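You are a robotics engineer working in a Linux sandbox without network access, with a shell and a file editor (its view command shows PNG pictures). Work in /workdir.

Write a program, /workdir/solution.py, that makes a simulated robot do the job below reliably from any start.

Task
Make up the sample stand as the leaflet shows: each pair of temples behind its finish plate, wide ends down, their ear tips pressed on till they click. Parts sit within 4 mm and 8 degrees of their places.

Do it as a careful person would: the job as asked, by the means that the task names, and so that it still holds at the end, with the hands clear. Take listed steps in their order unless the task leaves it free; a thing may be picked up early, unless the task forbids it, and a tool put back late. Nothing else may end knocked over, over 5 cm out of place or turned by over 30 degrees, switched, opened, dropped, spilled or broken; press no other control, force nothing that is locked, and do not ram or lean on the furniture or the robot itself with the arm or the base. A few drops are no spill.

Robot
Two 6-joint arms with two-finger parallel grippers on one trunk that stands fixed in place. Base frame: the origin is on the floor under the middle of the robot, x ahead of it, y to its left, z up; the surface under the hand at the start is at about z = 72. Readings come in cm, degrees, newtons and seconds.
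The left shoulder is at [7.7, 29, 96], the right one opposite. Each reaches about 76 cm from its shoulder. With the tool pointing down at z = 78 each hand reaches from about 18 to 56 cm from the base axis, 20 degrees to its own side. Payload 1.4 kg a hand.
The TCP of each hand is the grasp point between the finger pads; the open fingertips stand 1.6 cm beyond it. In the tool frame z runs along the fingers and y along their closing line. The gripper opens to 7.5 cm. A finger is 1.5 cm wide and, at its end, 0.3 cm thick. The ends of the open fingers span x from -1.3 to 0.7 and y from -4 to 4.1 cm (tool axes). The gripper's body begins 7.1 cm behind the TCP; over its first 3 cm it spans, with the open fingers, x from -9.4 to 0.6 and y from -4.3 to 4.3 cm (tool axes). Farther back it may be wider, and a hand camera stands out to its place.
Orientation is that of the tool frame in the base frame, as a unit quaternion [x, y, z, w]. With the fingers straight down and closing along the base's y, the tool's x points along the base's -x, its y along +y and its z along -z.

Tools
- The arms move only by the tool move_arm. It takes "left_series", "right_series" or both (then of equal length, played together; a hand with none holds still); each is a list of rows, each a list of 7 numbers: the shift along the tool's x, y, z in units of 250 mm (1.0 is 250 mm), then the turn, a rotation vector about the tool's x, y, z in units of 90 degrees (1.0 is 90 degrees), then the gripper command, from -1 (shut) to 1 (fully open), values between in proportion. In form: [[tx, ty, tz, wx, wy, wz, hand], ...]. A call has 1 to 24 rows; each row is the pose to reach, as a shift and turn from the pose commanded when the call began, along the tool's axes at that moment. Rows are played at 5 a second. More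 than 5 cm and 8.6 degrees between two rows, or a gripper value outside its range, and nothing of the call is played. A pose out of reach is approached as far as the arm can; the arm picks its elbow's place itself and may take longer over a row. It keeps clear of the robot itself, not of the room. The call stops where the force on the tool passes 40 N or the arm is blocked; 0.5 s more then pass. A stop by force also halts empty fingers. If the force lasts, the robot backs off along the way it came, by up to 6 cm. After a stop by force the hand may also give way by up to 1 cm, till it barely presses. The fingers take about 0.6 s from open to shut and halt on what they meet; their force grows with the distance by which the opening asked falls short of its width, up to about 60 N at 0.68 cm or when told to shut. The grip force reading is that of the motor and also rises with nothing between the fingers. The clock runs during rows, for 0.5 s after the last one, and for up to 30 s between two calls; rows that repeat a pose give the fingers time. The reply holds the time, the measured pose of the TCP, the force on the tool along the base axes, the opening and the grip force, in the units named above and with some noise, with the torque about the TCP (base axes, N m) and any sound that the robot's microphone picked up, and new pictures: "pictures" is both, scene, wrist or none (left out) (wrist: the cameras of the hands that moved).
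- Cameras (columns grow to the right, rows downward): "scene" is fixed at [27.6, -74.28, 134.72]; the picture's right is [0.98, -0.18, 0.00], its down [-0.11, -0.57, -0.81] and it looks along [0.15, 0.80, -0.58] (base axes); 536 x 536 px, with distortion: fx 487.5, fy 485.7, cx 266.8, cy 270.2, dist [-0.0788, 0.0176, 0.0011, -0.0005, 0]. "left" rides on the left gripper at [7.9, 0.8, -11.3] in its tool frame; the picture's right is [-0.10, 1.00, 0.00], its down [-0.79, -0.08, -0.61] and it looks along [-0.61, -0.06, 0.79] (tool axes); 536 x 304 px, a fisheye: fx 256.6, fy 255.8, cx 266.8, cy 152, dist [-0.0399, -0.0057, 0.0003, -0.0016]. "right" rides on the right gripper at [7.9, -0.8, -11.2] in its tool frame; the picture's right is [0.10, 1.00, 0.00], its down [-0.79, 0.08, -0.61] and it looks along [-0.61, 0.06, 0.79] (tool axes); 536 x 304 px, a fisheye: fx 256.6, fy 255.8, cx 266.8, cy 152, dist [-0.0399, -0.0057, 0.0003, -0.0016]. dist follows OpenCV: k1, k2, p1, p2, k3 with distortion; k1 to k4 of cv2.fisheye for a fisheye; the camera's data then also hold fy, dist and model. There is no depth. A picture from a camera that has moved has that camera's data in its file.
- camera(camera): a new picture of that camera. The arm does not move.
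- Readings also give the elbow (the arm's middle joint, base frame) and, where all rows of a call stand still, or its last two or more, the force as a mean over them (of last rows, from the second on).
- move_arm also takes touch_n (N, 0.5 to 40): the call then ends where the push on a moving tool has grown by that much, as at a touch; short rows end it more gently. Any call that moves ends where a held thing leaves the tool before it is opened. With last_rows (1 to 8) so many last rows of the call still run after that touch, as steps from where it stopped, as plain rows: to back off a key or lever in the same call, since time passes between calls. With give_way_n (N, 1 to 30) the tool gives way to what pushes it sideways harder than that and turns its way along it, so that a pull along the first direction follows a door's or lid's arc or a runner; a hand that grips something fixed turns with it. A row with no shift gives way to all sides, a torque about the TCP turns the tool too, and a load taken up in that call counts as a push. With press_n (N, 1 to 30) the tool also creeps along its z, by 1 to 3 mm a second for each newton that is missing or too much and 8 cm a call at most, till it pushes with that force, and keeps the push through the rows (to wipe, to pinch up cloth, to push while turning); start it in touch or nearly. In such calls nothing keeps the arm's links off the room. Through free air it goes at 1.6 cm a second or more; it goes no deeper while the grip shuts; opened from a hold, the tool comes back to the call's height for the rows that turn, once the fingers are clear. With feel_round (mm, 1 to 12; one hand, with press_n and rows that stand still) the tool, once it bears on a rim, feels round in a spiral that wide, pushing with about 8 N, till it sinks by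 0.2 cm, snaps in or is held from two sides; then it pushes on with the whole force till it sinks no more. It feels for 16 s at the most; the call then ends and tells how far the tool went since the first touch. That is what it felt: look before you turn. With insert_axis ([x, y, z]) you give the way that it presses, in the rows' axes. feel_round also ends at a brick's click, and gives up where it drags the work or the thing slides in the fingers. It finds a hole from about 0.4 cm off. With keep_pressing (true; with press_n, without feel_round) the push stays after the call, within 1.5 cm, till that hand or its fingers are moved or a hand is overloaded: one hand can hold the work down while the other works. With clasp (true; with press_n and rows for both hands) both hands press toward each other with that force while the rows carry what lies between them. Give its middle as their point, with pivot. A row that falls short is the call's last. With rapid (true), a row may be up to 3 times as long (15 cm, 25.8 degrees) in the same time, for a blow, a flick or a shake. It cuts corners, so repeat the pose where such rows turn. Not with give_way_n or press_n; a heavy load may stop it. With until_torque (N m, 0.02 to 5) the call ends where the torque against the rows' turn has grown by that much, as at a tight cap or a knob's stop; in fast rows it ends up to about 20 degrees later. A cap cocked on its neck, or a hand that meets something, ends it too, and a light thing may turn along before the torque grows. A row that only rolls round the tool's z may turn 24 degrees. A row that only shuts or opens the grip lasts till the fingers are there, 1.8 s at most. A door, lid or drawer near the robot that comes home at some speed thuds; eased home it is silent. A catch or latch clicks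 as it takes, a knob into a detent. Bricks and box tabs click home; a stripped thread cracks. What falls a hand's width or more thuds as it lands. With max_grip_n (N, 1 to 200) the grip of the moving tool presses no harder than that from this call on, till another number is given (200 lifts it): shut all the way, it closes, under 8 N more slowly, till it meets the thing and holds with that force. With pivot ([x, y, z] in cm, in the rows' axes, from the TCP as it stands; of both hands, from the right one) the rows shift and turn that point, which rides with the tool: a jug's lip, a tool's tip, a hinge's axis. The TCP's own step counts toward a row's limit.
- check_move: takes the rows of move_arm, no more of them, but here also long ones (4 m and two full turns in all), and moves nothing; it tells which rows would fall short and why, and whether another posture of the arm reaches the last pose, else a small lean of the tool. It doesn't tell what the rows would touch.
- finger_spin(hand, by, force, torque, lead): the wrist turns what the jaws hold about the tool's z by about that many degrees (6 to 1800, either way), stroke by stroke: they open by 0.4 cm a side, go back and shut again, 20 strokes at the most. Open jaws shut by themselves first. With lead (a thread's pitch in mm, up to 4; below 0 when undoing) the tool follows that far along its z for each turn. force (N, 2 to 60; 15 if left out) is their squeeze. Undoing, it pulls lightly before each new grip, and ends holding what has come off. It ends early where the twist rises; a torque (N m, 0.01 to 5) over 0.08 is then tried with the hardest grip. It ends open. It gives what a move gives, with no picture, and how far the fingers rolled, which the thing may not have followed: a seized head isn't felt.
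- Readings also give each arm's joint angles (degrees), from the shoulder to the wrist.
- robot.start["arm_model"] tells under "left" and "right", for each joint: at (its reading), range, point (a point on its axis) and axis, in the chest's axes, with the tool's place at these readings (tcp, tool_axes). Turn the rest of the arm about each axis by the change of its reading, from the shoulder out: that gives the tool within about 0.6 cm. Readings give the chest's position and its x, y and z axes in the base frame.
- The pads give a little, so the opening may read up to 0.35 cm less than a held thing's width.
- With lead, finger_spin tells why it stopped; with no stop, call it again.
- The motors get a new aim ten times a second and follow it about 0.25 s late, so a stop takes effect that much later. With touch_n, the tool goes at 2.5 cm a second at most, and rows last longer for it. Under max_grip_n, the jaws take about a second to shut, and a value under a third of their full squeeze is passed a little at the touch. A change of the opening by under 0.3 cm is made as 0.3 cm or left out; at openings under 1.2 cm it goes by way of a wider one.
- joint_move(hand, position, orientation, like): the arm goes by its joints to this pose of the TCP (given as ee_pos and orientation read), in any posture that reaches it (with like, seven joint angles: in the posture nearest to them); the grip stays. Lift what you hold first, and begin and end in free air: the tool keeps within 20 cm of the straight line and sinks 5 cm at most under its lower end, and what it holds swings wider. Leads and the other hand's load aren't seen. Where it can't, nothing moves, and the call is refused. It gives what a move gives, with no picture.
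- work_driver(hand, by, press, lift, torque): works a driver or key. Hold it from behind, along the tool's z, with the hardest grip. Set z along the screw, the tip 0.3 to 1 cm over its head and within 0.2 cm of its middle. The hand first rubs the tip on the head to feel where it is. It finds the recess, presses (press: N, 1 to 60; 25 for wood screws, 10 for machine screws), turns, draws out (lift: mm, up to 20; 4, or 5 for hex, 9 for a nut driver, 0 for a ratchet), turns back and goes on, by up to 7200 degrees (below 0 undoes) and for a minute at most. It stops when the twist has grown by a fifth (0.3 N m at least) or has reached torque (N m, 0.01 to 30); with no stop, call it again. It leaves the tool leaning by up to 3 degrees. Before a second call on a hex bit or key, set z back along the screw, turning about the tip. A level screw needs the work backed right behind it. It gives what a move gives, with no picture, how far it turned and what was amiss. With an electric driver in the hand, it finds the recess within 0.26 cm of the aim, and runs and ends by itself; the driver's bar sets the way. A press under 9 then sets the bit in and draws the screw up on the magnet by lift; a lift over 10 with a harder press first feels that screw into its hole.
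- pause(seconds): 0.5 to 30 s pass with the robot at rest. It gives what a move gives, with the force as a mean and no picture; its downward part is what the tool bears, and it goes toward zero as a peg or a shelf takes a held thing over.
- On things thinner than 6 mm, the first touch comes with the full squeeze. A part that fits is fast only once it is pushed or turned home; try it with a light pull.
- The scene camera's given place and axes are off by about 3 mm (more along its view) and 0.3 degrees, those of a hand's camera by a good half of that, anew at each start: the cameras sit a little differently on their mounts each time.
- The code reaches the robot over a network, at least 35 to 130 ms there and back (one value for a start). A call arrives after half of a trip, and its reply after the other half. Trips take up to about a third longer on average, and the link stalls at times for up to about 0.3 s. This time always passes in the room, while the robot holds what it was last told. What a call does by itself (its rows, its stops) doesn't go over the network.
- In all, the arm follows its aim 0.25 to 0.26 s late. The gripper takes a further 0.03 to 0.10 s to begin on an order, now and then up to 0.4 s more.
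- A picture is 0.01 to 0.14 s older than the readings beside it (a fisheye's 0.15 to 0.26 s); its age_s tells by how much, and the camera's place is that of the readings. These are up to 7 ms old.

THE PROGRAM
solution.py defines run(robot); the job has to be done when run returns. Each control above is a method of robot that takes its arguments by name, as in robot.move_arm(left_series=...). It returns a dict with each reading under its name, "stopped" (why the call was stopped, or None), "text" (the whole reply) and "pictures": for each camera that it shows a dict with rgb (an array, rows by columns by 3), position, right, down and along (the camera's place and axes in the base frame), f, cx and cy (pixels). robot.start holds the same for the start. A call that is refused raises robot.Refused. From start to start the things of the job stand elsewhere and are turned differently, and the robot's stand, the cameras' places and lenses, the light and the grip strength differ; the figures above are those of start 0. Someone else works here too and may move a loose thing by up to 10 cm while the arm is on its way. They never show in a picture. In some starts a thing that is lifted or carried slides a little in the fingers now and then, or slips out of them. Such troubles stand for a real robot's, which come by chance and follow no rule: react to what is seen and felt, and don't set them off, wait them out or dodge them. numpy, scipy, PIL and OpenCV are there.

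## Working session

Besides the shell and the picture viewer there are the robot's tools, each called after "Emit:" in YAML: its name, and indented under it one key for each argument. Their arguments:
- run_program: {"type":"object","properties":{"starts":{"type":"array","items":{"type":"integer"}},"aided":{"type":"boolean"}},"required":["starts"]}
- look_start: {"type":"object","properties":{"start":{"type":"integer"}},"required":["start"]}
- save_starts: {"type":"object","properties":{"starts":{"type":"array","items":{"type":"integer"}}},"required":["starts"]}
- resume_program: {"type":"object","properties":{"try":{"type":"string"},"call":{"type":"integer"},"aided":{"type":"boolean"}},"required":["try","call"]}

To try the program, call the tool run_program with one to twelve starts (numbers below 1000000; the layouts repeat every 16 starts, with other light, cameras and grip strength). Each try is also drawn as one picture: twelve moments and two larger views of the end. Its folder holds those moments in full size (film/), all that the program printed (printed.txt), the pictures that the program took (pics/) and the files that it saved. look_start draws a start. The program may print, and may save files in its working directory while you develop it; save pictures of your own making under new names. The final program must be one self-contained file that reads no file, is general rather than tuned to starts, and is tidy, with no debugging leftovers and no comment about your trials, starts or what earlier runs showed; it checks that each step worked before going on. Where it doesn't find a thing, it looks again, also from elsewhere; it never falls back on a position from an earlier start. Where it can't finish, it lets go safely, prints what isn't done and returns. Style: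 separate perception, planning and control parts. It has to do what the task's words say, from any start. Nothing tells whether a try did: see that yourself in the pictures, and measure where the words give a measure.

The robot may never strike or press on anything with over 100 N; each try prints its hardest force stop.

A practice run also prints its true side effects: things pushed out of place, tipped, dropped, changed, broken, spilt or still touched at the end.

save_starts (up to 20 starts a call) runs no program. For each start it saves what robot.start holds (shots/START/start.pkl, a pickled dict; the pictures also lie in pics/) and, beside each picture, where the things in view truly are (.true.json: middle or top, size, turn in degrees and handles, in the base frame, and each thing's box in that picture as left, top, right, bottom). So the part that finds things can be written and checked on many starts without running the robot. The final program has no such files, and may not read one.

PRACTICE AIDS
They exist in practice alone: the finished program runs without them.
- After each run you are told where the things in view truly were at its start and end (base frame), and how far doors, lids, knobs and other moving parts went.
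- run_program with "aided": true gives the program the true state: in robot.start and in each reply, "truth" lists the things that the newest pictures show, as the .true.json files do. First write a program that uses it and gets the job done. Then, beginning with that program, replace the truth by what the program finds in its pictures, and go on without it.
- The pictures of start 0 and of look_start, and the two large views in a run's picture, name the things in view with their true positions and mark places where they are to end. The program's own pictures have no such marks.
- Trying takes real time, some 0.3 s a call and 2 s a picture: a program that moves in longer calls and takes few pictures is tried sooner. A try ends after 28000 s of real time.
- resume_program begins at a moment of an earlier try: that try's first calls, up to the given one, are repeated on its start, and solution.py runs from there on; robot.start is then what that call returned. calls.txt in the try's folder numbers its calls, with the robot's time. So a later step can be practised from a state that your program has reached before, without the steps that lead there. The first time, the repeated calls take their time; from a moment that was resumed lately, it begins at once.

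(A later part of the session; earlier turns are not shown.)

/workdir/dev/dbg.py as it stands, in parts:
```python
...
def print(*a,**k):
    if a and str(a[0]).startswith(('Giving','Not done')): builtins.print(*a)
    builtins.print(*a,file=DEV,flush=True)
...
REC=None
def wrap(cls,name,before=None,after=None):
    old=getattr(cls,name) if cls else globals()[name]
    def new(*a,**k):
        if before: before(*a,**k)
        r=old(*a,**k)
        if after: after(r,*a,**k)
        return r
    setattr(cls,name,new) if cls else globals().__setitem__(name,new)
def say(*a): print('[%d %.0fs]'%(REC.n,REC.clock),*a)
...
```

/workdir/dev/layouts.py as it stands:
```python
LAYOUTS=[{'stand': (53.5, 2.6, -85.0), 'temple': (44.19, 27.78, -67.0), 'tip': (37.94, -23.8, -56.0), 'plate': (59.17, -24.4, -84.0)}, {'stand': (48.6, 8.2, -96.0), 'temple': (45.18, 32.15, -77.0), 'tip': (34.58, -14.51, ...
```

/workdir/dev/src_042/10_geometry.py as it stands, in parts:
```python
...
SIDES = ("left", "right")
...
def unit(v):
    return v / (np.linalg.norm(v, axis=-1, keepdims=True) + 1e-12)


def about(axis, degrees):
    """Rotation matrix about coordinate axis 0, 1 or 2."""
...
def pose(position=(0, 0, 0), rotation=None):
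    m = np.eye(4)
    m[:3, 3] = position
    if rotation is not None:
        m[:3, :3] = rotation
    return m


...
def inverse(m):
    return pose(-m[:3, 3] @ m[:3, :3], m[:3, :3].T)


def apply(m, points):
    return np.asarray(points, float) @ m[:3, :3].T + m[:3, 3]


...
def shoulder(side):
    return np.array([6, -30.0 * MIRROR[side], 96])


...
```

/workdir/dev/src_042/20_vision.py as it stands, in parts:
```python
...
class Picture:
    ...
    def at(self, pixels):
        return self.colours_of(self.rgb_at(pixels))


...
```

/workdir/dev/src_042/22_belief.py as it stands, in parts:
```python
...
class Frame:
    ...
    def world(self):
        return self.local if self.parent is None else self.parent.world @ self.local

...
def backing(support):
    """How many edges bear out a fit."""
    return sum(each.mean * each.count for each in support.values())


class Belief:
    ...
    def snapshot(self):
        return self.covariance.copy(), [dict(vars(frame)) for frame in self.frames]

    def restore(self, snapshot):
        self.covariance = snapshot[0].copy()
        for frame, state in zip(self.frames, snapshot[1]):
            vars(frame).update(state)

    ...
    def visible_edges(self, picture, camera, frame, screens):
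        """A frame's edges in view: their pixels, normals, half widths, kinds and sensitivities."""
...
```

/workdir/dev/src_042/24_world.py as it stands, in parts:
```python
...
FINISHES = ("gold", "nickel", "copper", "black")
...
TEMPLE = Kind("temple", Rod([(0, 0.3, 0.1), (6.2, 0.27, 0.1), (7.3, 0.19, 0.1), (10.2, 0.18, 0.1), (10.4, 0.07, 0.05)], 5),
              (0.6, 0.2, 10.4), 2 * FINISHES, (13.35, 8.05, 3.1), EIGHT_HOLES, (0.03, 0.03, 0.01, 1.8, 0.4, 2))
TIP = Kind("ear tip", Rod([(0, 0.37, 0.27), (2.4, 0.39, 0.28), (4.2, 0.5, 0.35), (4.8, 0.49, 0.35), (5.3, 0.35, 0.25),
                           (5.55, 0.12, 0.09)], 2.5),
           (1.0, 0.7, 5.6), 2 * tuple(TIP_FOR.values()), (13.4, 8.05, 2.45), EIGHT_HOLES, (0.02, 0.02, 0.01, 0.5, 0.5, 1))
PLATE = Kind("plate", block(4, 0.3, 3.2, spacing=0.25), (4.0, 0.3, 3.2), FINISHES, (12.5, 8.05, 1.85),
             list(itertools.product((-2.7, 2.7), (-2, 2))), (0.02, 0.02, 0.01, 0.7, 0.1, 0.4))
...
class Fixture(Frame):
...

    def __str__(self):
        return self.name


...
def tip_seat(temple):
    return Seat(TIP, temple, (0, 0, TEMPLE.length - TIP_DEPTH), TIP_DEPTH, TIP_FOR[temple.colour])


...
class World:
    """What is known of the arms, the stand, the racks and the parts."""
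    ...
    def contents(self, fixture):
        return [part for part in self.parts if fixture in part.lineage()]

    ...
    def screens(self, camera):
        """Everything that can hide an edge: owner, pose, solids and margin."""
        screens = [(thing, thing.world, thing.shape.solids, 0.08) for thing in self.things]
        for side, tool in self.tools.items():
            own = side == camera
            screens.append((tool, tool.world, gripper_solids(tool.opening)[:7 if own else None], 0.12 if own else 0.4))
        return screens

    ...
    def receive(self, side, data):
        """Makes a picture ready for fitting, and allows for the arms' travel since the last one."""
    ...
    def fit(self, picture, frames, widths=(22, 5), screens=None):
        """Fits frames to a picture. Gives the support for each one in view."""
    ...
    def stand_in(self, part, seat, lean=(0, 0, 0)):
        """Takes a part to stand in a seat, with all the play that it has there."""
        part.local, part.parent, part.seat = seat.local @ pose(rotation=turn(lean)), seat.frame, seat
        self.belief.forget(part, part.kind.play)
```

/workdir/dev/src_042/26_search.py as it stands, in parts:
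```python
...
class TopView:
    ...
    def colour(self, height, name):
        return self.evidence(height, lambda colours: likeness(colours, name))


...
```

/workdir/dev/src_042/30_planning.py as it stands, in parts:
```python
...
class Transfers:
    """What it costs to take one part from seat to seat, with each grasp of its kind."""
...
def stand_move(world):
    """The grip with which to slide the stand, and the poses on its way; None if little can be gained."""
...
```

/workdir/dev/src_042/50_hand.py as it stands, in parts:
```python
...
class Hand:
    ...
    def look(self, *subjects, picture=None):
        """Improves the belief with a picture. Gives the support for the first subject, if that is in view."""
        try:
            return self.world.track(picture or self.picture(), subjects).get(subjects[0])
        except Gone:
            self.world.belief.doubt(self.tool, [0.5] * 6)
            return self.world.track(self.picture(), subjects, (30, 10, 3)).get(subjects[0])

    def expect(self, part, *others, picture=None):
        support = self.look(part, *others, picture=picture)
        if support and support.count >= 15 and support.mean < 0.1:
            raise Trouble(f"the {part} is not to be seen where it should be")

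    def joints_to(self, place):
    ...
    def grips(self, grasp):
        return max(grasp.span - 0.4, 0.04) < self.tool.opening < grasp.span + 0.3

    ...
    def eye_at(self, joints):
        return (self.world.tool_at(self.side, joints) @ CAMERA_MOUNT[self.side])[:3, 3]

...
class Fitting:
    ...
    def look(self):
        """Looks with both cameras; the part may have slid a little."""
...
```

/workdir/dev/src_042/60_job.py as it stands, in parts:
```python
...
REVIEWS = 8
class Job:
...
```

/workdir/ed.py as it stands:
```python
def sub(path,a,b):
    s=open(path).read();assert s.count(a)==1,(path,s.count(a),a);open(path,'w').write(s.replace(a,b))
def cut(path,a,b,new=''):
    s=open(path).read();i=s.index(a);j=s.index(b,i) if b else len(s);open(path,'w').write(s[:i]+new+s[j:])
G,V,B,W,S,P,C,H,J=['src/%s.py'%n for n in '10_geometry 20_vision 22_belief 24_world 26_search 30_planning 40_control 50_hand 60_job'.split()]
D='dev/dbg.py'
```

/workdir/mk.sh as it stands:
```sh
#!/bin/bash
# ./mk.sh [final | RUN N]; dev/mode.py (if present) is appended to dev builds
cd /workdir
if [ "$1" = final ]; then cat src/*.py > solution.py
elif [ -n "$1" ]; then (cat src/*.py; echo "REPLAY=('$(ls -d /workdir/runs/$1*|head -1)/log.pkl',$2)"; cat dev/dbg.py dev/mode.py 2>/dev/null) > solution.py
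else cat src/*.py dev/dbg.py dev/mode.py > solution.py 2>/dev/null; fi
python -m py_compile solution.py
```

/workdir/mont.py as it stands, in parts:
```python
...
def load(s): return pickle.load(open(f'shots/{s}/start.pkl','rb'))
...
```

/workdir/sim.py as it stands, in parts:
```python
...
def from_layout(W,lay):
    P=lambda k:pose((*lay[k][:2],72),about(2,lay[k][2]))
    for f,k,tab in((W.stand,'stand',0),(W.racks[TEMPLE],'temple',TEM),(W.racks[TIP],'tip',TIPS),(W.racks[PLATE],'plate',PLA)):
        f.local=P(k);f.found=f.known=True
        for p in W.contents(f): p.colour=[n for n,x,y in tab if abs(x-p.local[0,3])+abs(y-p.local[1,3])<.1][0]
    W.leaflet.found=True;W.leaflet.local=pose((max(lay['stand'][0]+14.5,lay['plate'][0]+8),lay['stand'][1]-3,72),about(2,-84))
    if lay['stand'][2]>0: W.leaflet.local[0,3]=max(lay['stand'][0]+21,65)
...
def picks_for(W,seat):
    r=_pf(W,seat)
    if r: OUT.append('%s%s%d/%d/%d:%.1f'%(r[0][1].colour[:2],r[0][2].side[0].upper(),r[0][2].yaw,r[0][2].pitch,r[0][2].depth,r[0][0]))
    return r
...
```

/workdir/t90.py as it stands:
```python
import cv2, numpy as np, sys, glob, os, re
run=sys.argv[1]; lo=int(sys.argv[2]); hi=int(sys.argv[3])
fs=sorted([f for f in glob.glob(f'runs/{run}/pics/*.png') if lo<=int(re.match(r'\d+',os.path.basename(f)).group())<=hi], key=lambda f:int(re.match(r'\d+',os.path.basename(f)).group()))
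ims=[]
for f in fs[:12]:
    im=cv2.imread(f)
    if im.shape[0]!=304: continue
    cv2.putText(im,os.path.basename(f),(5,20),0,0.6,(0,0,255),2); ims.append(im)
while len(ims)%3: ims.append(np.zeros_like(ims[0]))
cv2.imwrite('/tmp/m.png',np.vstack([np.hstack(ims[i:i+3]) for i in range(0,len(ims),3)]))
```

View /workdir/runs/042_start214/film.png

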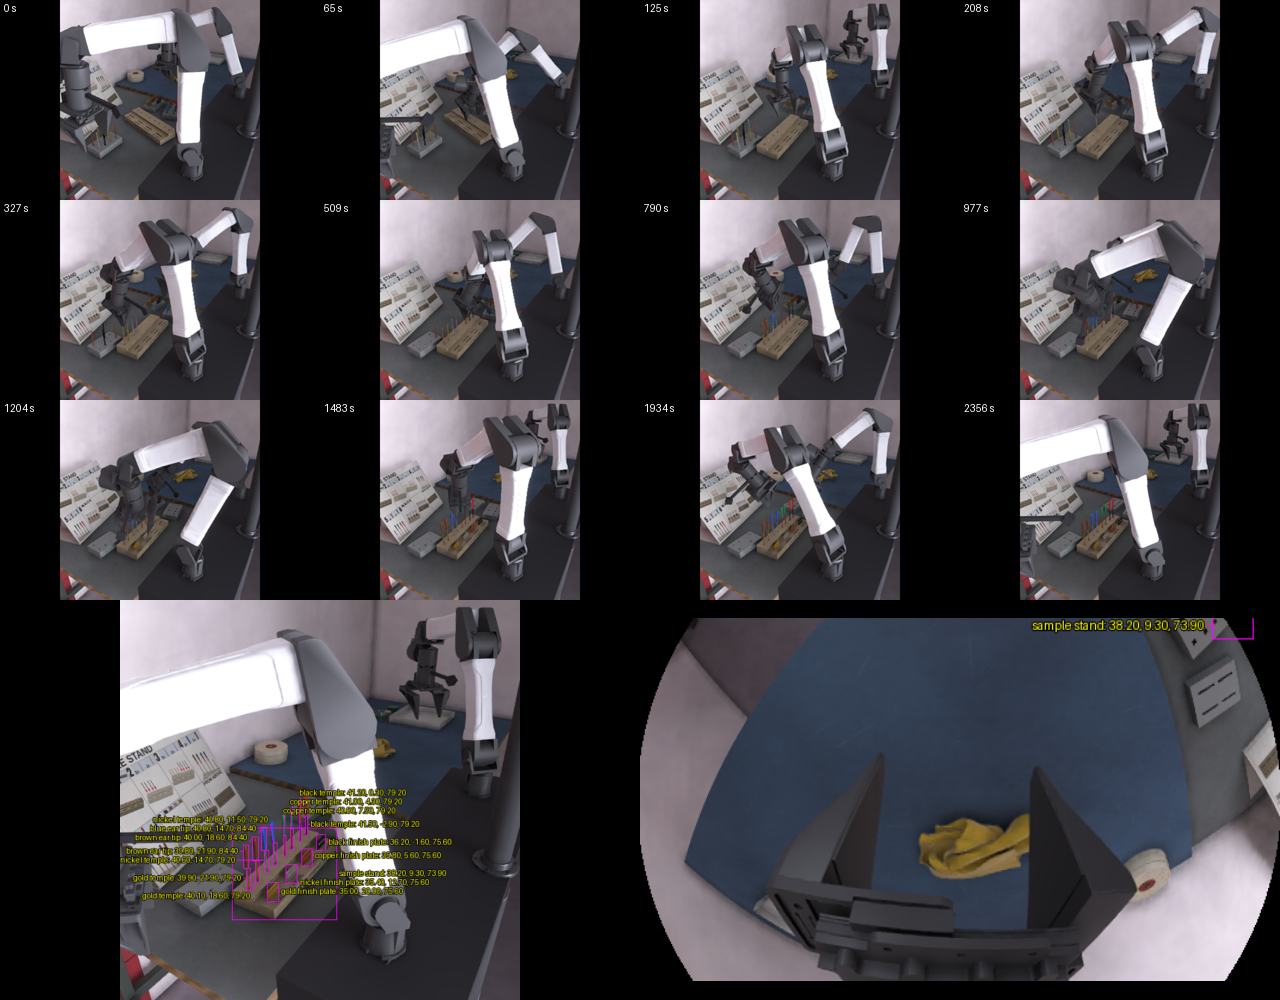

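```bash
cd /workdir; cat src/22_belief.py | sed -n 95,178p; cat runs/042_start213/pics/958_right.json | head -c 900; echo; cat sim.py | head -60; python tr.py 2>/dev/null | head -30
```

```text
    def snapshot(self):
        return self.covariance.copy(), [dict(vars(frame)) for frame in self.frames]

    def restore(self, snapshot):
        self.covariance = snapshot[0].copy()
        for frame, state in zip(self.frames, snapshot[1]):
            vars(frame).update(state)

    def relative_twists(self, frame, reference):
        """How every error moves a frame against another one."""
        twists = np.zeros((len(self.covariance), 6))
        for sign, start in ((1, frame), (-1, reference)):
            for link in start.lineage() if start else []:
                twists[link.index] += sign * link.twists()
        return twists

    def sensitivity(self, frame, reference, points, directions):
        """How every error moves points of a frame along directions, against the reference."""
        return np.hstack([directions, np.cross(points, directions)]) @ self.relative_twists(frame, reference).T

    def observe(self, model, gaps, noise):
        """Takes in plain measurements: model @ error = gaps."""
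        shared = self.covariance @ model.T
        gain = shared @ np.linalg.inv(model @ shared + np.diag(np.broadcast_to(noise, len(gaps)) ** 2))
        self.covariance -= gain @ shared.T
        self.correct(gain @ gaps)

    def reparent(self, frame, parent):
        """Keeps a frame where it is, but has it ride on another one from now on."""
        change = np.eye(len(self.covariance))
        change[frame.index] = np.linalg.solve(frame.twists().T, self.relative_twists(frame, parent).T)
        self.covariance = change @ self.covariance @ change.T
        frame.local, frame.parent = inverse(parent.world) @ frame.world, parent

    def visible_edges(self, picture, camera, frame, screens):
        """A frame's edges in view: their pixels, normals, half widths, kinds and sensitivities."""
        eye, world = camera.world, frame.world
        edges = frame.shape.edges(apply(inverse(world), eye[:3, 3]))
        points = apply(world, edges["point"])
        shown = picture.inside(picture.project(apply(inverse(eye), points)), 5)
        for owner, place, solids, margin in screens:
            if shown.any() and not (owner is frame and isinstance(frame.shape, Rod)):
                local = apply(inverse(place), np.vstack([eye[:3, 3], points[shown]]))
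                near = -0.02 if owner in (frame, frame.parent) else margin
                shown[shown] = ~np.any([solid.hides(local[0], local[1:], near) for solid in solids], 0)
        edges, points = edges[shown], points[shown]
        nudged = picture.project(apply(inverse(eye), points + 0.01 * np.vstack([np.zeros(3), np.eye(3)])[:, None]))
        pixels, slopes = nudged[0], np.moveaxis(nudged[1:] - nudged[0], 0, 2) / 0.01
        along, outward = (np.einsum("nij,nj->ni", slopes, edges[key] @ world[:3, :3].T) for key in ("along", "outward"))
        normals = unit(along[:, ::-1] * (1, -1))
        across = (normals * outward).sum(1)
        normals *= np.where(across < 0, -1, 1)[:, None]
        half = edges["half"] * np.where(edges["kind"] == END, np.linalg.norm(along, axis=1), np.abs(across))
        model = self.sensitivity(frame, camera, points, np.einsum("ni,nij->nj", normals, slopes))
        density = np.clip(np.linalg.norm(along, axis=1) * 0.3 / 4, 0.02, 1)
        noise = np.where(edges["kind"] >= END, 0.45, 0.9 / np.sqrt(density))
        return dict(pixels=pixels, normals=normals, half=half, kind=edges["kind"], model=model, noise=noise,
                    lengthwise=np.abs(edges["along"][:, 0]) > 0.7)

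    def match(self, picture, camera, frames, screens, widest):
        """One round of edge search. Gives the error found, what it takes off the covariance, and the support."""
        views = [(frame, self.visible_edges(picture, camera, frame, screens)) for frame in frames]
        views = [(frame, view) for frame, view in views if len(view["kind"]) >= 4 or DASH in view["kind"]]
        if not views:
            return 0 * self.covariance[0], 0, {}
        values, vectors = np.linalg.eigh(self.covariance)
        root = vectors * np.sqrt(np.maximum(values, 0))
        found = []
        for frame, view in views:
            reach = np.clip(2 + 3.5 * np.linalg.norm(view["model"] @ root, axis=1), 2.5, widest)
            search = dash_candidates if isinstance(frame.shape, Dashes) else edge_candidates
            found.append(search(picture, view["pixels"], view["normals"], view["half"], view["kind"], frame.colour, reach))
        model, noise = (np.concatenate([view[key] for _, view in views]) for key in ("model", "noise"))
        shifts, worth = (np.vstack(column) for column in zip(*found))
        model = model @ root
        values, vectors = np.linalg.eigh(model.T @ model)
        basis = vectors[:, values > min(0.02, values[-1] / 2)][:, -24:]
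        model, root = model @ basis, root @ basis
        z, weight, support = best_shift(model, shifts, worth, noise, self.random)
        identity = np.eye(len(z))
        gained = root @ (identity - np.linalg.inv(identity + (model.T * weight) @ model)) @ root.T
        parts = np.split(support, np.cumsum([len(view["kind"]) for _, view in views])[:-1])
        return root @ z, gained, {frame: Support(view, part) for (frame, view), part in zip(views, parts)}
{"position": [63.17, -34.6, 78.83], "right": [-0.9096, 0.3618, -0.2044], "down": [-0.2293, -0.0268, 0.973], "along": [0.3465, 0.9319, 0.1074], "f": 256.6, "cx": 266.8, "cy": 152.0, "fy": 255.8, "dist": [-0.0399, -0.0057, 0.0003, -0.0016], "model": "fisheye", "age_s": 0.199}
"""kinematic dry run with perfect perception: python sim.py layout..."""
import os;os.environ['OMP_NUM_THREADS']='1';os.environ['OPENBLAS_NUM_THREADS']='1'
import glob,sys,pickle,time
for _f in sorted(glob.glob('/workdir/src/*.py'))+['/workdir/dev/layouts.py']: exec(compile(open(_f).read(),_f,'exec'))
np.set_printoptions(precision=2,suppress=True,linewidth=200)
TEM=[('gold',-1.6,2),('gold',1.6,-2),('nickel',-4.8,-2),('nickel',4.8,2),('copper',4.8,-2),('copper',-4.8,2),('black',1.6,2),('black',-1.6,-2)]
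TIPS=[('brown',-1.6,-2),('brown',1.6,2),('blue',-4.8,2),('blue',4.8,-2),('green',-4.8,-2),('green',-1.6,2),('red',1.6,-2),('red',4.8,2)]
PLA=[('gold',-2.7,2),('nickel',-2.7,-2),('copper',2.7,2),('black',2.7,-2)]
def from_layout(W,lay):
    P=lambda k:pose((*lay[k][:2],72),about(2,lay[k][2]))
    for f,k,tab in((W.stand,'stand',0),(W.racks[TEMPLE],'temple',TEM),(W.racks[TIP],'tip',TIPS),(W.racks[PLATE],'plate',PLA)):
        f.local=P(k);f.found=f.known=True
        for p in W.contents(f): p.colour=[n for n,x,y in tab if abs(x-p.local[0,3])+abs(y-p.local[1,3])<.1][0]
    W.leaflet.found=True;W.leaflet.local=pose((max(lay['stand'][0]+14.5,lay['plate'][0]+8),lay['stand'][1]-3,72),about(2,-84))
    if lay['stand'][2]>0: W.leaflet.local[0,3]=max(lay['stand'][0]+21,65)
def heading(m): return np.degrees(np.arctan2(m[1,0],m[0,0]))
class Fake:
    class Refused(Exception): pass
    def __init__(s):
        s.q={h:np.array([10,15,85,80,90,10.]) for h in SIDES};s.cmd={h:forward(h,s.q[h]) for h in s.q};s.w={h:7.5 for h in s.q};s.t=0;s.start=s.reply()
    def reply(s):
        r=dict(stopped=None,text='',pictures={},clock=s.t)
        for h,q in s.q.items():
            T=forward(h,q);r[h+'_ee_pos']=T[:3,3].tolist();r[h+'_orientation']=Rotation.from_matrix(T[:3,:3]).as_quat().tolist();r[h+'_joint angles']=np.insert(q,2,0).tolist()
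            r[h+'_grip_width']=max(s.w[h],.3)
        return r
    def move_arm(s,**kw):
        for h in s.q:
            rows=kw.get(h+'_series')
            if not rows: continue
            assert len(rows)<=24;base=s.cmd[h]
            for r in rows:
                T=base@pose(np.array(r[:3])*25,turn(np.array(r[3:6])*90));d=inverse(s.cmd[h])@T
                assert np.linalg.norm(d[:3,3])<=5 and np.linalg.norm(turn_of(d))<=8.6 and -1<=r[6]<=1
                s.cmd[h]=T;a=joints_for(h,T);s.w[h]=(r[6]+1)*3.75;s.t+=.2
                if a is None: print('short');continue
                s.q[h]=a+SAG
        s.t+=.5;return s.reply()
    def joint_move(s,hand,position,orientation,like=None):
        s.cmd[hand]=pose(position,Rotation.from_quat(orientation).as_matrix());return s.reply()
Hand.look=lambda s,*a,**k:None;LAG=LAG*1e-3;LAG_PER_LEVER*=0;LARGEST_PULSE*=0;Hand.grips=lambda s,g:True;Fitting.press_on=lambda s,*a:None;Job.get_bearings=lambda s:None
def _sl(h,g,p):
    print("slide",h.side,g.span,len(p),p[-1][:2,3],heading(p[-1]));h.world.stand.local=p[-1]
Hand.slide_stand=_sl
_pf=picks_for;OUT=[]
def picks_for(W,seat):
    r=_pf(W,seat)
    if r: OUT.append('%s%s%d/%d/%d:%.1f'%(r[0][1].colour[:2],r[0][2].side[0].upper(),r[0][2].yaw,r[0][2].pitch,r[0][2].depth,r[0][0]))
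    return r
_d=Fitting.dip
def d(f):
    OUT[-1]+='|%d'%f.arm.joints[2];_d(f);return True
Fitting.dip=d
_w=Hand.watch_from
def w(h,*a):
    r=_w(h,*a)
    if not r: OUT[-1]+='!V'
    return r
Hand.watch_from=w;World.fit=World.refind=lambda *a:0;Hand.picture=lambda s:None;World.track=lambda s,*a,**k:{}
if os.environ.get('LEAN'): sway=lambda p:1
--- 0 L [30.76, 13.14, 99.44] R [37.22, -22.74, 94.54] scene [ 27.6  -74.28 134.72] 487.5 256.6 256.6 [-0.0, -0.01, 96.0] [1.0, 0.0, 0.0]
  stand 1 [53.5  2.6 73.9] {-85.0} {(29.2, 10.4, 3.8)} {'sample'}
  plate 4 [ 59.2 -24.4  74.8] {-84.0} {(4.0, 0.3, 3.2)} {'nickel', 'gold', 'black', 'copper'}
  temple 8 [44.2 27.8 78.4] {-67.0} {(0.6, 0.2, 10.4)} {'nickel', 'gold', 'black', 'copper'}
  tip 3 [ 37.6 -22.1  76. ] {-56.0} {(1.0, 0.7, 5.6)} {'brown', 'blue'}
  other []
--- 1 L [24.97, 48.11, 99.55] R [27.53, -44.3, 100.41] scene [ 13.84 -10.91 180.76] 425.9 256.6 256.6 [-0.01, -0.01, 96.0] [1.0, 0.0, 0.0]
  stand 1 [48.6  8.2 73.9] {-96.0} {(29.2, 10.4, 3.8)} {'sample'}
  plate 4 [ 53.8 -16.5  74.8] {-56.0} {(4.0, 0.3, 3.2)} {'nickel', 'gold', 'black', 'copper'}
  temple 8 [45.2 32.2 78.4] {-77.0} {(0.6, 0.2, 10.4)} {'nickel', 'gold', 'black', 'copper'}
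  tip 3 [ 35.4 -13.   76. ] {-97.0} {(1.0, 0.7, 5.6)} {'brown', 'blue'}
  other []
--- 2 L [31.99, 8.53, 94.72] R [31.45, -53.95, 94.77] scene [ 11.47   4.54 213.53] 551.4 256.6 256.6 [-0.01, 0.01, 96.0] [1.0, 0.0, 0.0]
  stand 1 [47.5  1.9 73.9] {-78.0} {(29.2, 10.4, 3.8)} {'sample'}
  plate 4 [ 58.6 -23.4  74.8] {-109.0} {(4.0, 0.3, 3.2)} {'nickel', 'gold', 'black', 'copper'}
  temple 8 [49.3 26.8 78.4] {-85.0} {(0.6, 0.2, 10.4)} {'nickel', 'gold', 'black', 'copper'}
  tip 3 [ 45.7 -20.7  76. ] {-82.0} {(1.0, 0.7, 5.6)} {'brown', 'blue'}
  other []
--- 3 L [36.11, 15.88, 94.58] R [33.23, -51.27, 94.72] scene [  2.28  56.   194.86] 655.9 256.6 256.6 [-0.0, -0.01, 96.0] [1.0, 0.0, 0.0]
  stand 1 [52.1  5.8 73.9] {-90.0} {(29.2, 10.4, 3.8)} {'sample'}
  plate 4 [ 53.8 -18.8  74.8] {-114.0} {(4.0, 0.3, 3.2)} {'nickel', 'gold', 'black', 'copper'}
  temple 8 [49.5 31.6 78.4] {-85.0} {(0.6, 0.2, 10.4)} {'nickel', 'gold', 'black', 'copper'}
  tip 3 [ 41.6 -17.6  76. ] {-98.0} {(1.0, 0.7, 5.6)} {'brown', 'blue'}
  other []
--- 4 L [35.54, 47.75, 94.79] R [38.08, -25.59, 94.52] scene [ -0.61  31.09 212.68] 655.9 256.6 256.6 [0.0, -0.01, 95.99] [1.0, 0.0, 0.0]
  stand 1 [52.  -3.5 73.9] {-103.0} {(29.2, 10.4, 3.8)} {'sample'}
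  plate 4 [ 62.2 -28.3  74.8] {-84.0} {(4.0, 0.3, 3.2)} {'nickel', 'gold', 'black', 'copper'}
  temple 8 [47.2 21.5 78.4] {-121.0} {(0.6, 0.2, 10.4)} {'nickel', 'gold', 'black', 'copper'}
  tip 3 [ 44.7 -27.9  76. ] {-113.0} {(1.0, 0.7, 5.6)} {'brown', 'blue'}
  other []
```

```bash
cd /workdir; cat dev/layouts.py | head -30; sed -n 1,30p src/22_belief.py | grep -n -A14 "class Support"; grep -n -A14 "class Support" src/22_belief.py
cat > t91.py <<'EOF'
import os;os.environ['OMP_NUM_THREADS']='1';os.environ['OPENBLAS_NUM_THREADS']='1'
import glob,sys,json
src=open('sim.py').read().split('def heading')[0]
exec(src)
from PIL import Image
run,lay=sys.argv[1],int(sys.argv[2])
L=LAYOUTS[lay] if 'LAYOUTS' in globals() else LAY[lay]
ims=[]
for n in sys.argv[3:]:
    W=World();from_layout(W,L);W.stand.found=False;W.leaflet.found=False
    for k in (TEMPLE,TIP): W.racks[k].found=False
    rack=W.racks[PLATE];W.focus=rack
    def rd(n):
        d=json.load(open(f'runs/{run}/pics/{n}_right.json'));d['rgb']=np.array(Image.open(f'runs/{run}/pics/{n}_right.png').convert('RGB'));return d
    W.tools['right'].opening=1.6
    W.balance_=None
    W.receive('right',rd(int(os.environ['G'])))
    g0=W.greys.get('right')
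    pic=W.receive('right',rd(n))
    plates=W.contents(rack)
    best=None
    snap=W.belief.snapshot()
    for k in range(6):
        W.belief.restore(snap)
        s=W.fit(pic,[rack,*plates],(60,30,10,3))
        if best is None or backing(s)>best[0]: best=(backing(s),s,W.belief.snapshot())
    W.belief.restore(best[2]);s=best[1]
    print(n,'grey',g0,pic.grey,{str(f):(v.count,round(float(v.mean),2)) for f,v in s.items()})
    im=cv2.resize(pic.rgb[...,::-1].copy(),None,fx=4,fy=4,interpolation=cv2.INTER_CUBIC);raw=im.copy()
    for f in [rack,*plates]:
        v=W.belief.visible_edges(pic,W.cameras['right'],f,W.screens('right'))
        for p in v['pixels']: cv2.circle(im,tuple(int(4*x+1.5) for x in p),1,(0,255,0) if f.colour=='gold' else (255,255,0),-1)
        if f.colour=='gold': print('   px len',(0.81/v['noise']**2).sum().round(1), 'col', pic.at((v['pixels']-2*v['normals'])[:,None])[:,0].round(2)[::4].tolist())
    ims.append(np.vstack([raw[:560,900:1400],im[:560,900:1400]]))
cv2.imwrite('/tmp/m.png',np.hstack(ims))
EOF
G=955 timeout 200 python t91.py 042_start213 5 958 965 981 995
```

```text
LAYOUTS=[{'stand': (53.5, 2.6, -85.0), 'temple': (44.19, 27.78, -67.0), 'tip': (37.94, -23.8, -56.0), 'plate': (59.17, -24.4, -84.0)}, {'stand': (48.6, 8.2, -96.0), 'temple': (45.18, 32.15, -77.0), 'tip': (34.58, -14.51, -97.0), 'plate': (53.85, -16.47, -56.0)}, {'stand': (47.5, 1.9, -78.0), 'temple': (49.31, 26.84, -85.0), 'tip': (45.3, -22.41, -82.0), 'plate': (58.6, -23.4, -109.0)}, {'stand': (52.1, 5.8, -90.0), 'temple': (49.48, 31.65, -85.0), 'tip': (40.75, -19.09, -98.0), 'plate': (53.83, -18.8, -114.0)}, {'stand': (52.0, -3.5, -103.0), 'temple': (47.23, 21.5, -121.0), 'tip': (43.49, -29.15, -113.0), 'plate': (62.2, -28.32, -84.0)}, {'stand': (64.0, 3.4, -85.0), 'temple':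 (48.96, 20.24, -75.0), 'tip': (44.35, -18.66, -98.0), 'plate': (66.25, -22.05, -115.0)}, {'stand': (41.4, 1.5, 163.0), 'temple': (49.1, 24.3, -94.0), 'tip': (37.58, -17.27, -78.0), 'plate': (51.1, -18.5, -90.0)}, {'stand': (61.1, 1.8, -89.0), 'temple': (41.81, 26.77, -93.0), 'tip': (49.46, -12.74, -95.0), 'plate': (62.15, -23.4, -73.0)}, {'stand': (63.2, -2.8, -85.0), 'temple': (49.7, 21.1, -86.0), 'tip': (47.91, -17.8, -67.0), 'plate': (65.85, -29.55, -71.0)}, {'stand': (51.6, 12.2, 52.0), 'temple': (57.53, 36.65, -104.0), 'tip': (46.49, -12.51, -103.0), 'plate': (63.15, -12.7, -77.0)}, {'stand': (48.1, 7.1, -47.0), 'temple': (49.14, 33.1, -106.0), 'tip': (40.16, -17.87, -118.0), 'plate': (56.15, -16.5, -88.0)}, {'stand': (43.9, -3.6, -83.0), 'temple': (38.25, 23.06, -101.0), 'tip': (28.29, -18.79, -61.0), 'plate': (46.0, -29.25, -92.0)}, {'stand': (53.0, 3.5, -85.0), 'temple': (39.84, 25.32, -96.0), 'tip': (46.18, -23.38, -86.0), 'plate': (59.3, -23.4, -90.0)}, {'stand': (54.7, 11.6, -107.0), 'temple': (54.0, 35.45, -91.0), 'tip': (49.31, -14.97, -97.0), 'plate': (61.55, -12.43, -98.0)}, {'stand': (50.3, 2.8, -82.0), 'temple': (56.48, 27.4, -116.0), 'tip': (45.12, -24.12, -99.0), 'plate': (56.2, -25.4, -90.0)}, {'stand': (63.7, 2.1, -93.0), 'temple': (53.44, 27.34, -83.0), 'tip': (44.16, -20.6, -95.0), 'plate': (60.2, -22.28, -102.0)}]
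52:class Support:
53-    """How well a picture bears out a frame's edges, from 0 to 1."""
54-
55-    def __init__(self, view, votes):
56-        self.count, self.mean = len(votes), votes.mean()
57-        groups = [votes[view["lengthwise"] == way] for way in (True, False)]
58-        self.weakest = min([group.mean() for group in groups if len(group) >= 20], default=self.mean)
59-        self.pinned = all(group.sum() > max(10, 0.35 * len(group)) for group in groups)  # by its sides and by its ends
60-
61-
62-def backing(support):
63-    """How many edges bear out a fit."""
64-    return sum(each.mean * each.count for each in support.values())
65-
66-
958 grey [ 4.72  0.04 -0.04] [ 4.89  0.1  -0.07] {'plate rack': (76, 0.23), 'nickel plate': (64, 0.4), 'gold plate': (39, 0.21), 'black plate': (64, 0.41), 'copper plate': (64, 0.32)}
   px len 10.9 col [[-0.38999998569488525, 0.2199999988079071, -0.07999999821186066], [-0.12999999523162842, 0.23000000417232513, -0.25], [0.23000000417232513, 0.09000000357627869, -0.11999999731779099], [0.20999999344348907, 0.10000000149011612, -0.14000000059604645], [0.15000000596046448, 0.11999999731779099, -0.1599999964237213], [-0.10999999940395355, 0.18000000715255737, -0.25999999046325684], [0.25999999046325684, 0.07000000029802322, -0.10000000149011612], [0.23000000417232513, 0.07999999821186066, -0.12999999523162842], [0.20000000298023224, 0.10000000149011612, -0.15000000596046448], [0.009999999776482582, 0.14000000059604645, -0.20999999344348907]]
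965 grey [ 4.72  0.04 -0.04] [ 5.07  0.12 -0.06] {'plate rack': (104, 0.19), 'nickel plate': (47, 0.4), 'gold plate': (36, 0.05), 'black plate': (47, 0.59), 'copper plate': (47, 0.6)}
   px len 20.3 col [[-0.4699999988079071, 0.14000000059604645, -0.07000000029802322], [-0.2800000011920929, 0.12999999523162842, -0.05000000074505806], [-0.25999999046325684, 0.10999999940395355, -0.05000000074505806], [-0.49000000953674316, 0.1599999964237213, -0.07999999821186066], [-0.23000000417232513, 0.11999999731779099, -0.07999999821186066], [-0.30000001192092896, 0.10999999940395355, -0.05000000074505806], [-0.30000001192092896, 0.11999999731779099, -0.05000000074505806], [-0.3100000023841858, 0.11999999731779099, -0.05000000074505806], [-0.3100000023841858, 0.11999999731779099, -0.05000000074505806]]
981 grey [ 4.72  0.04 -0.04] [ 4.89  0.1  -0.08] {'plate rack': (60, 0.21), 'nickel plate': (64, 0.39), 'gold plate': (55, 0.18), 'black plate': (64, 0.44), 'copper plate': (60, 0.2)}
   px len 30.5 col [[-0.49000000953674316, 0.25, -0.33000001311302185], [-0.11999999731779099, 0.12999999523162842, -0.17000000178813934], [0.17000000178813934, 0.11999999731779099, -0.17000000178813934], [-0.3499999940395355, 0.20000000298023224, -0.05999999865889549], [-0.27000001072883606, 0.20999999344348907, -0.09000000357627869], [0.36000001430511475, 0.009999999776482582, -0.03999999910593033], [0.27000001072883606, 0.10999999940395355, -0.12999999523162842], [0.25, 0.12999999523162842, -0.18000000715255737], [0.27000001072883606, 0.12999999523162842, -0.20000000298023224], [0.25999999046325684, 0.09000000357627869, -0.11999999731779099], [0.27000001072883606, 0.10999999940395355, -0.12999999523162842], [0.25999999046325684, 0.12999999523162842, -0.18000000715255737], [0.27000001072883606, 0.12999999523162842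, -0.20000000298023224], [0.2199999988079071, 0.12999999523162842, -0.2800000011920929]]
995 grey [ 4.72  0.04 -0.04] [ 4.95  0.12 -0.1 ] {'plate rack': (62, 0.15), 'nickel plate': (64, 0.21), 'gold plate': (46, 0.09), 'black plate': (64, 0.42), 'copper plate': (60, 0.11)}
   px len 20.4 col [[-0.550000011920929, 0.2199999988079071, -0.3400000035762787], [-0.07000000029802322, 0.07999999821186066, -0.12999999523162842], [0.009999999776482582, 0.05000000074505806, -0.10000000149011612], [0.25, -0.0, -0.009999999776482582], [0.12999999523162842, 0.05999999865889549, -0.05999999865889549], [0.10000000149011612, 0.07000000029802322, -0.10999999940395355], [0.029999999329447746, 0.05999999865889549, -0.11999999731779099], [-0.5600000023841858, 0.2199999988079071, -0.36000001430511475], [0.11999999731779099, 0.07999999821186066, -0.07999999821186066], [0.12999999523162842, 0.07000000029802322, -0.10999999940395355], [-0.11999999731779099, 0.09000000357627869, -0.15000000596046448], [-0.6499999761581421, 0.2199999988079071, -0.47999998927116394]]
```

View /tmp/m.png

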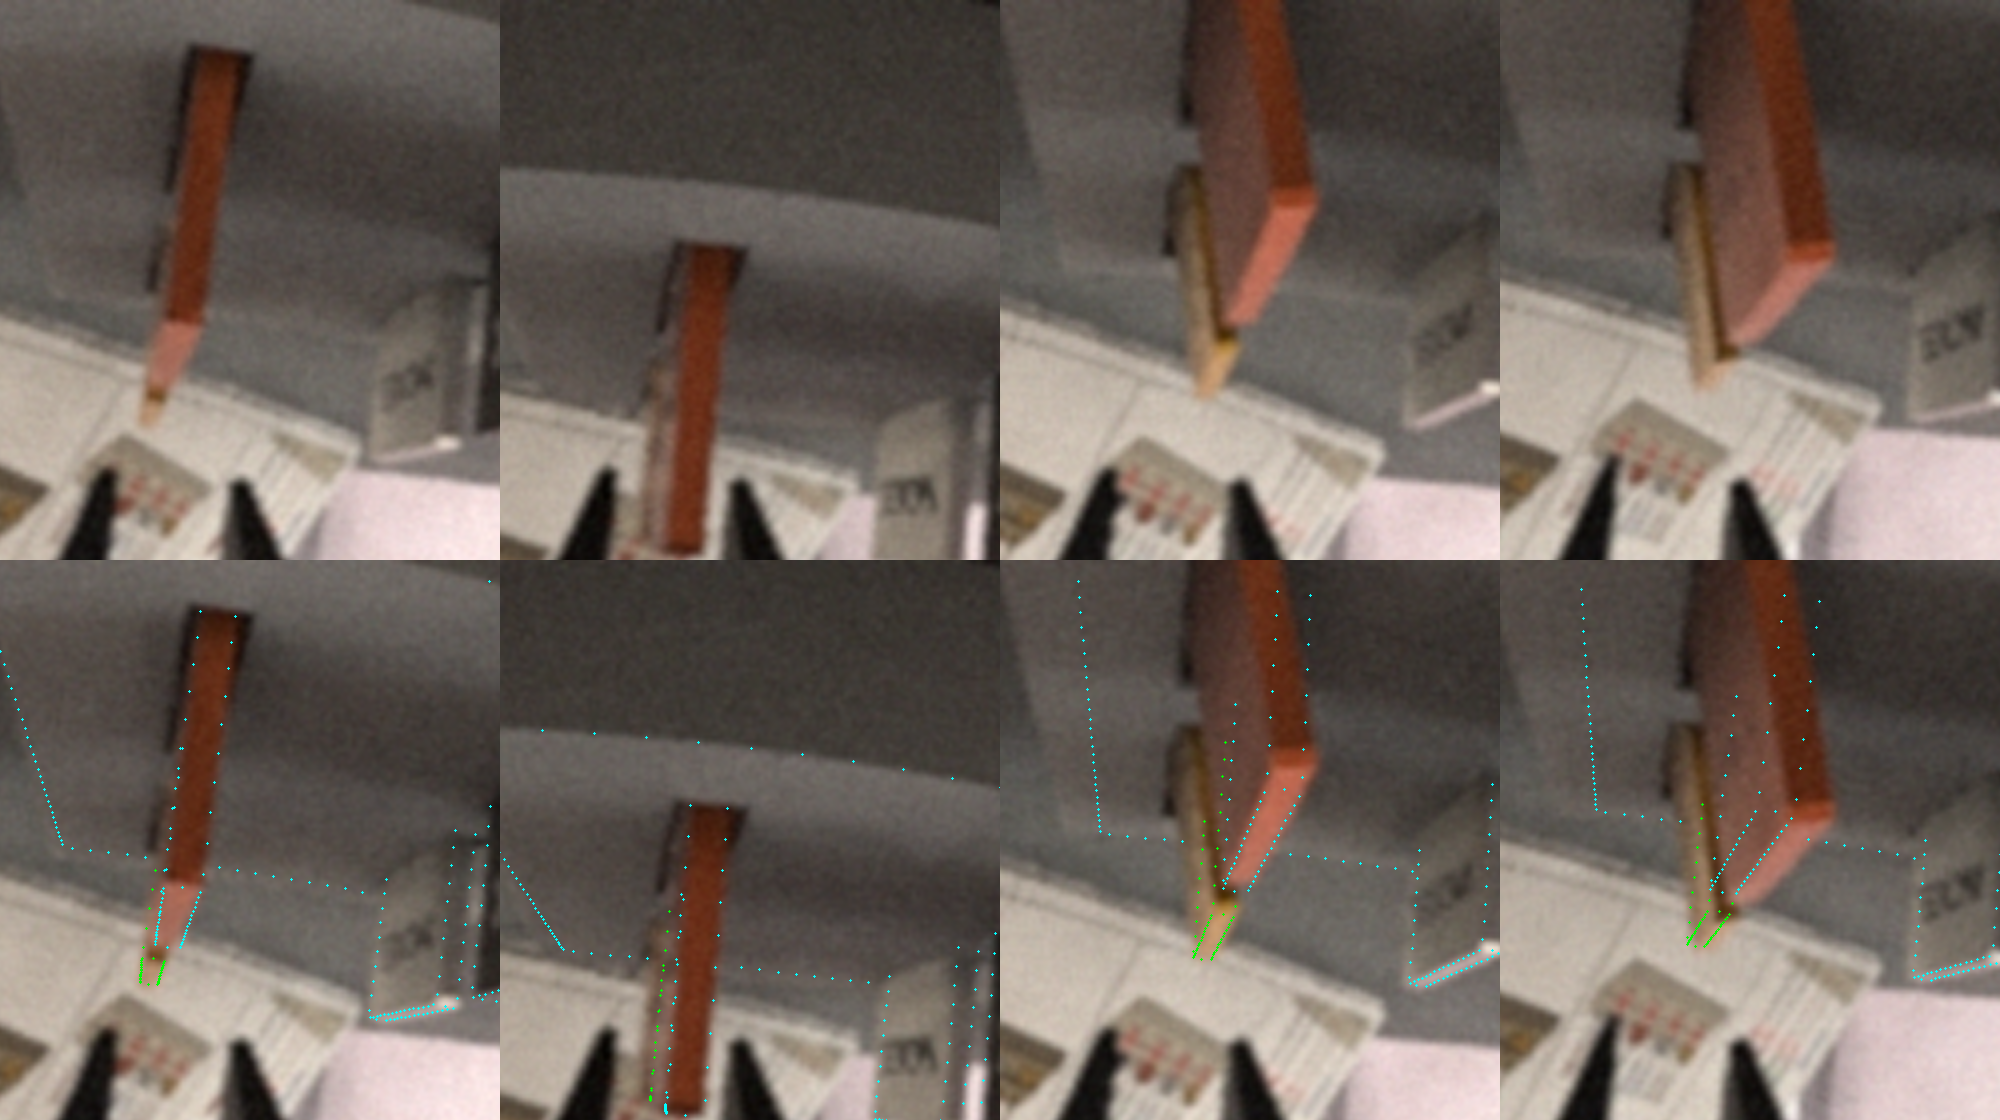

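```bash
cd /workdir; nproc; cat > t92.py <<'EOF'
import os;os.environ['OMP_NUM_THREADS']='1';os.environ['OPENBLAS_NUM_THREADS']='1'
import sys
exec(open('sim.py').read().split('def heading')[0])
def setup(lay,slide=True,stand=None):
    W=World();from_layout(W,LAYOUTS[lay])
    if stand: W.stand.local=pose((*stand[:2],72),about(2,stand[2]))
    else:
      for _ in range(4):
        way=stand_move(W)
        if not way: break
        W.stand.local=way[1][-1]
    for seat in W.seats:
        if seat.kind is TEMPLE and seat.colour:
            p=next(p for p in W.parts if p.kind is TEMPLE and p.colour==seat.colour and p.parent is not W.stand);W.stand_in(p,seat)
            s=tip_seat(p);t=next(t for t in W.parts if t.kind is TIP and t.colour==s.colour and t.parent is W.racks[TIP]);W.stand_in(t,s)
    return W
def show(r): return '%s%s%d/%d:%.1f'%(r[0][1].colour[:2],r[0][2].side[0].upper(),r[0][2].yaw,r[0][2].pitch,r[0][0]) if r else 'NONE'
def one(arg):
    lay,stand=arg
    W=setup(lay,stand=stand);snap=W.belief.snapshot();out=[]
    seats=sorted([s for s in W.seats if s.kind is PLATE and s.colour],key=lambda seat: -np.linalg.norm((seat.world - W.racks[PLATE].world)[:2, 3]))
    for mode in ('fixed','near','greedy'):
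        W.belief.restore(snap);todo=list(seats);o=[]
        if mode=='near':
            todo.sort(key=lambda s:min(np.linalg.norm(shoulder(h)-next(p for p in W.parts if p.kind is PLATE and p.colour==s.colour).world[:3,3]) for h in SIDES))
        while todo:
            if mode=='greedy':
                rs=[(picks_for(W,s),s) for s in todo];r,s=min(rs,key=lambda x:x[0][0][0] if x[0] else 99)
            else: s=todo[0];r=picks_for(W,s)
            o.append(show(r));todo.remove(s)
            W.stand_in(next(p for p in W.parts if p.kind is PLATE and p.colour==s.colour),s)
        out.append('  %-6s '%mode+'  '.join(o))
    print(lay,W.stand.world[:2,3],'\n'+'\n'.join(out),flush=True)
from multiprocessing import Pool
with Pool(os.cpu_count()) as p: p.map(one,[(5,(56.6,-3.7,-92))]+[(l,None) for l in (5,8,4,7,9,13,15,0,2)],1)
EOF
timeout 150 python t92.py
```

```text
2
5 [56.6 -3.7] 
  fixed  goR180/64:19.0  niR180/52:4.6  coR90/48:2.1  blR180/52:3.6
  near   blR180/52:3.6  niR180/60:10.0  coR90/44:2.8  goR180/64:23.7
  greedy coR90/48:2.7  blR180/52:3.6  niR180/60:10.9  goR180/64:23.7
5 [54.  -2.6] 
  fixed  goR180/64:20.6  niR180/52:5.2  coR90/48:2.1  blR90/40:1.8
  near   blR90/40:2.4  niR180/60:9.0  coR90/48:2.7  goR180/64:21.2
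  greedy blR90/40:2.4  coR90/48:2.7  niR180/60:9.0  goR180/64:21.2
8 [56.2 -4.8] 
  fixed  goR90/44:2.5  niR90/40:2.4  coR90/48:2.1  blR90/40:1.8
  near   niR90/40:2.4  blR90/40:1.8  goR90/44:2.5  coR90/48:2.1
  greedy niR90/40:2.4  blR90/40:1.8  goR90/44:2.5  coR90/48:2.1
4 [52.  -3.5] 
  fixed  goR90/52:3.1  niR90/40:2.4  coR90/40:1.8  blR90/40:1.8
  near   niR90/40:2.4  blR90/40:1.8  goR90/52:3.1  coR90/40:1.8
  greedy blR90/40:2.4  niR90/40:1.8  coR90/40:2.4  goR90/48:2.7
9 [42.6 14.2] 
  fixed  goR90/48:8.7  niR90/52:3.0  coR90/44:1.9  blR90/40:1.8
  near   blR90/40:2.4  niR90/48:2.5  coR90/44:2.6  NONE
  greedy blR90/40:2.4  niR90/48:2.5  coR90/44:2.6  NONE
7 [57.1 14.8] 
  fixed  goR90/48:8.6  niR90/48:8.6  coR90/60:3.8  blR90/48:2.1
  near   niR90/48:8.6  blR90/48:2.1  goR90/60:10.4  coR90/60:3.8
  greedy blR90/48:2.7  coR90/60:4.4  NONE  NONE
15 [47.7  3.1] 
  fixed  goR90/52:3.0  niR90/40:2.4  coR90/40:1.8  blR90/40:1.8
  near   blR90/40:2.4  niR90/40:1.8  coR90/40:2.4  goR90/48:2.6
  greedy blR90/40:2.4  niR90/40:1.8  coR90/40:2.4  goR90/48:2.6
13 [54.7 11.6] 
  fixed  goR90/48:8.6  niL90/52:4.5  coR90/52:3.7  blR90/40:1.8
  near   blR90/40:2.5  niL90/52:4.2  coR90/52:4.0  goR90/44:10.2
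  greedy blR90/40:2.5  coR90/52:4.0  niL90/52:4.2  goR90/44:10.2
0 [53.5  2.6] 
  fixed  goR90/52:2.9  niR90/40:2.4  coR90/40:1.8  blR90/40:1.7
  near   blR90/40:2.4  niR90/40:1.8  coR90/40:2.4  goR90/52:2.4
  greedy blR90/40:2.4  niR90/40:1.8  coR90/40:2.4  goR90/52:2.4
2 [47.5  1.9] 
  fixed  goR90/40:2.4  niR90/40:2.4  coR90/40:1.8  blR90/40:1.8
  near   blR90/40:2.4  niR90/40:1.8  coR90/40:2.4  goR90/40:1.8
  greedy coR90/40:2.4  goR90/40:1.8  niR90/40:2.4  blR90/40:1.8
```

```bash
cd /workdir; cat > /tmp/e.py <<'EOF'
from ed import *
sub(H,'''    def expect(self, part, *others, picture=None):
        support = self.look(part, *others, picture=picture)
        if support and support.count >= 15 and support.mean < 0.1:
''','''    def expect(self, part, *others, picture=None):
        """Looks, and makes sure that a part is there, if the view can tell."""
        support = self.look(part, *others, picture=picture)
        if support and support.count >= 15 and support.mean < 0.1 and not part.edge_on(self.eye_at(self.arm.joints)):
''')
sub(W,'''    def __str__(self):
        return f"{self.colour} {self.kind.name}"
''','''    def edge_on(self, eye):
        """Whether it is a plate that an eye sees at so flat an angle that its colour does not show."""
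        return self.kind is PLATE and abs(unit(apply(inverse(self.world), eye))[1]) < 0.25

    def __str__(self):
        return f"{self.colour} {self.kind.name}"
''')
EOF
PYTHONPATH=. python /tmp/e.py
cat > dev/mode.py <<'EOF'
ATTEMPTS=8;REVIEWS=2
STEPS=[(PLATE,FINISHES[:2])]
Job.review_temple=lambda J,s,a:True
_rp=Job.review_plate
Job.review_plate=lambda J,s,a:True if s.colour not in FINISHES[:2] else _rp(J,s,a)
wrap(Hand,'check_grip',lambda h:h.grips(h.grasp) or say('DROP',h.load,h.tool.opening,[t for t in REC.last.get('truth',[]) if t['tilt']>10]))
_bt=Transfers.between
def _between(s,origin,seat):
    o=_bt(s,origin,seat)
    if origin.fixture is not s.world.stand:
        o=[x for x in o if x[1].yaw%180==0] or o
    return o
Transfers.between=_between
EOF
cp dev/mode.py dev/mode_faces.py; ./mk.sh; grep -n "def wrap" -A12 dev/dbg.py | head -30; grep -n "picks_for\|Transfers" dev/dbg.py; python t90.py 042_start216 0 0 2>/dev/null
```

```text
54:def wrap(cls,name,before=None,after=None):
55-    old=getattr(cls,name) if cls else globals()[name]
56-    def new(*a,**k):
57-        if before: before(*a,**k)
58-        r=old(*a,**k)
59-        if after: after(r,*a,**k)
60-        return r
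61-    setattr(cls,name,new) if cls else globals().__setitem__(name,new)
62-def say(*a): print('[%d %.0fs]'%(REC.n,REC.clock),*a)
63-_track=World.track;_fit=World.fit
64-def fit(W,pic,frames,*a,**k):
65-    W.last=(list(frames),_fit(W,pic,frames,*a,**k));return W.last[1]
66-def track(W,pic,subjects=(),widths=(22,5)):
```

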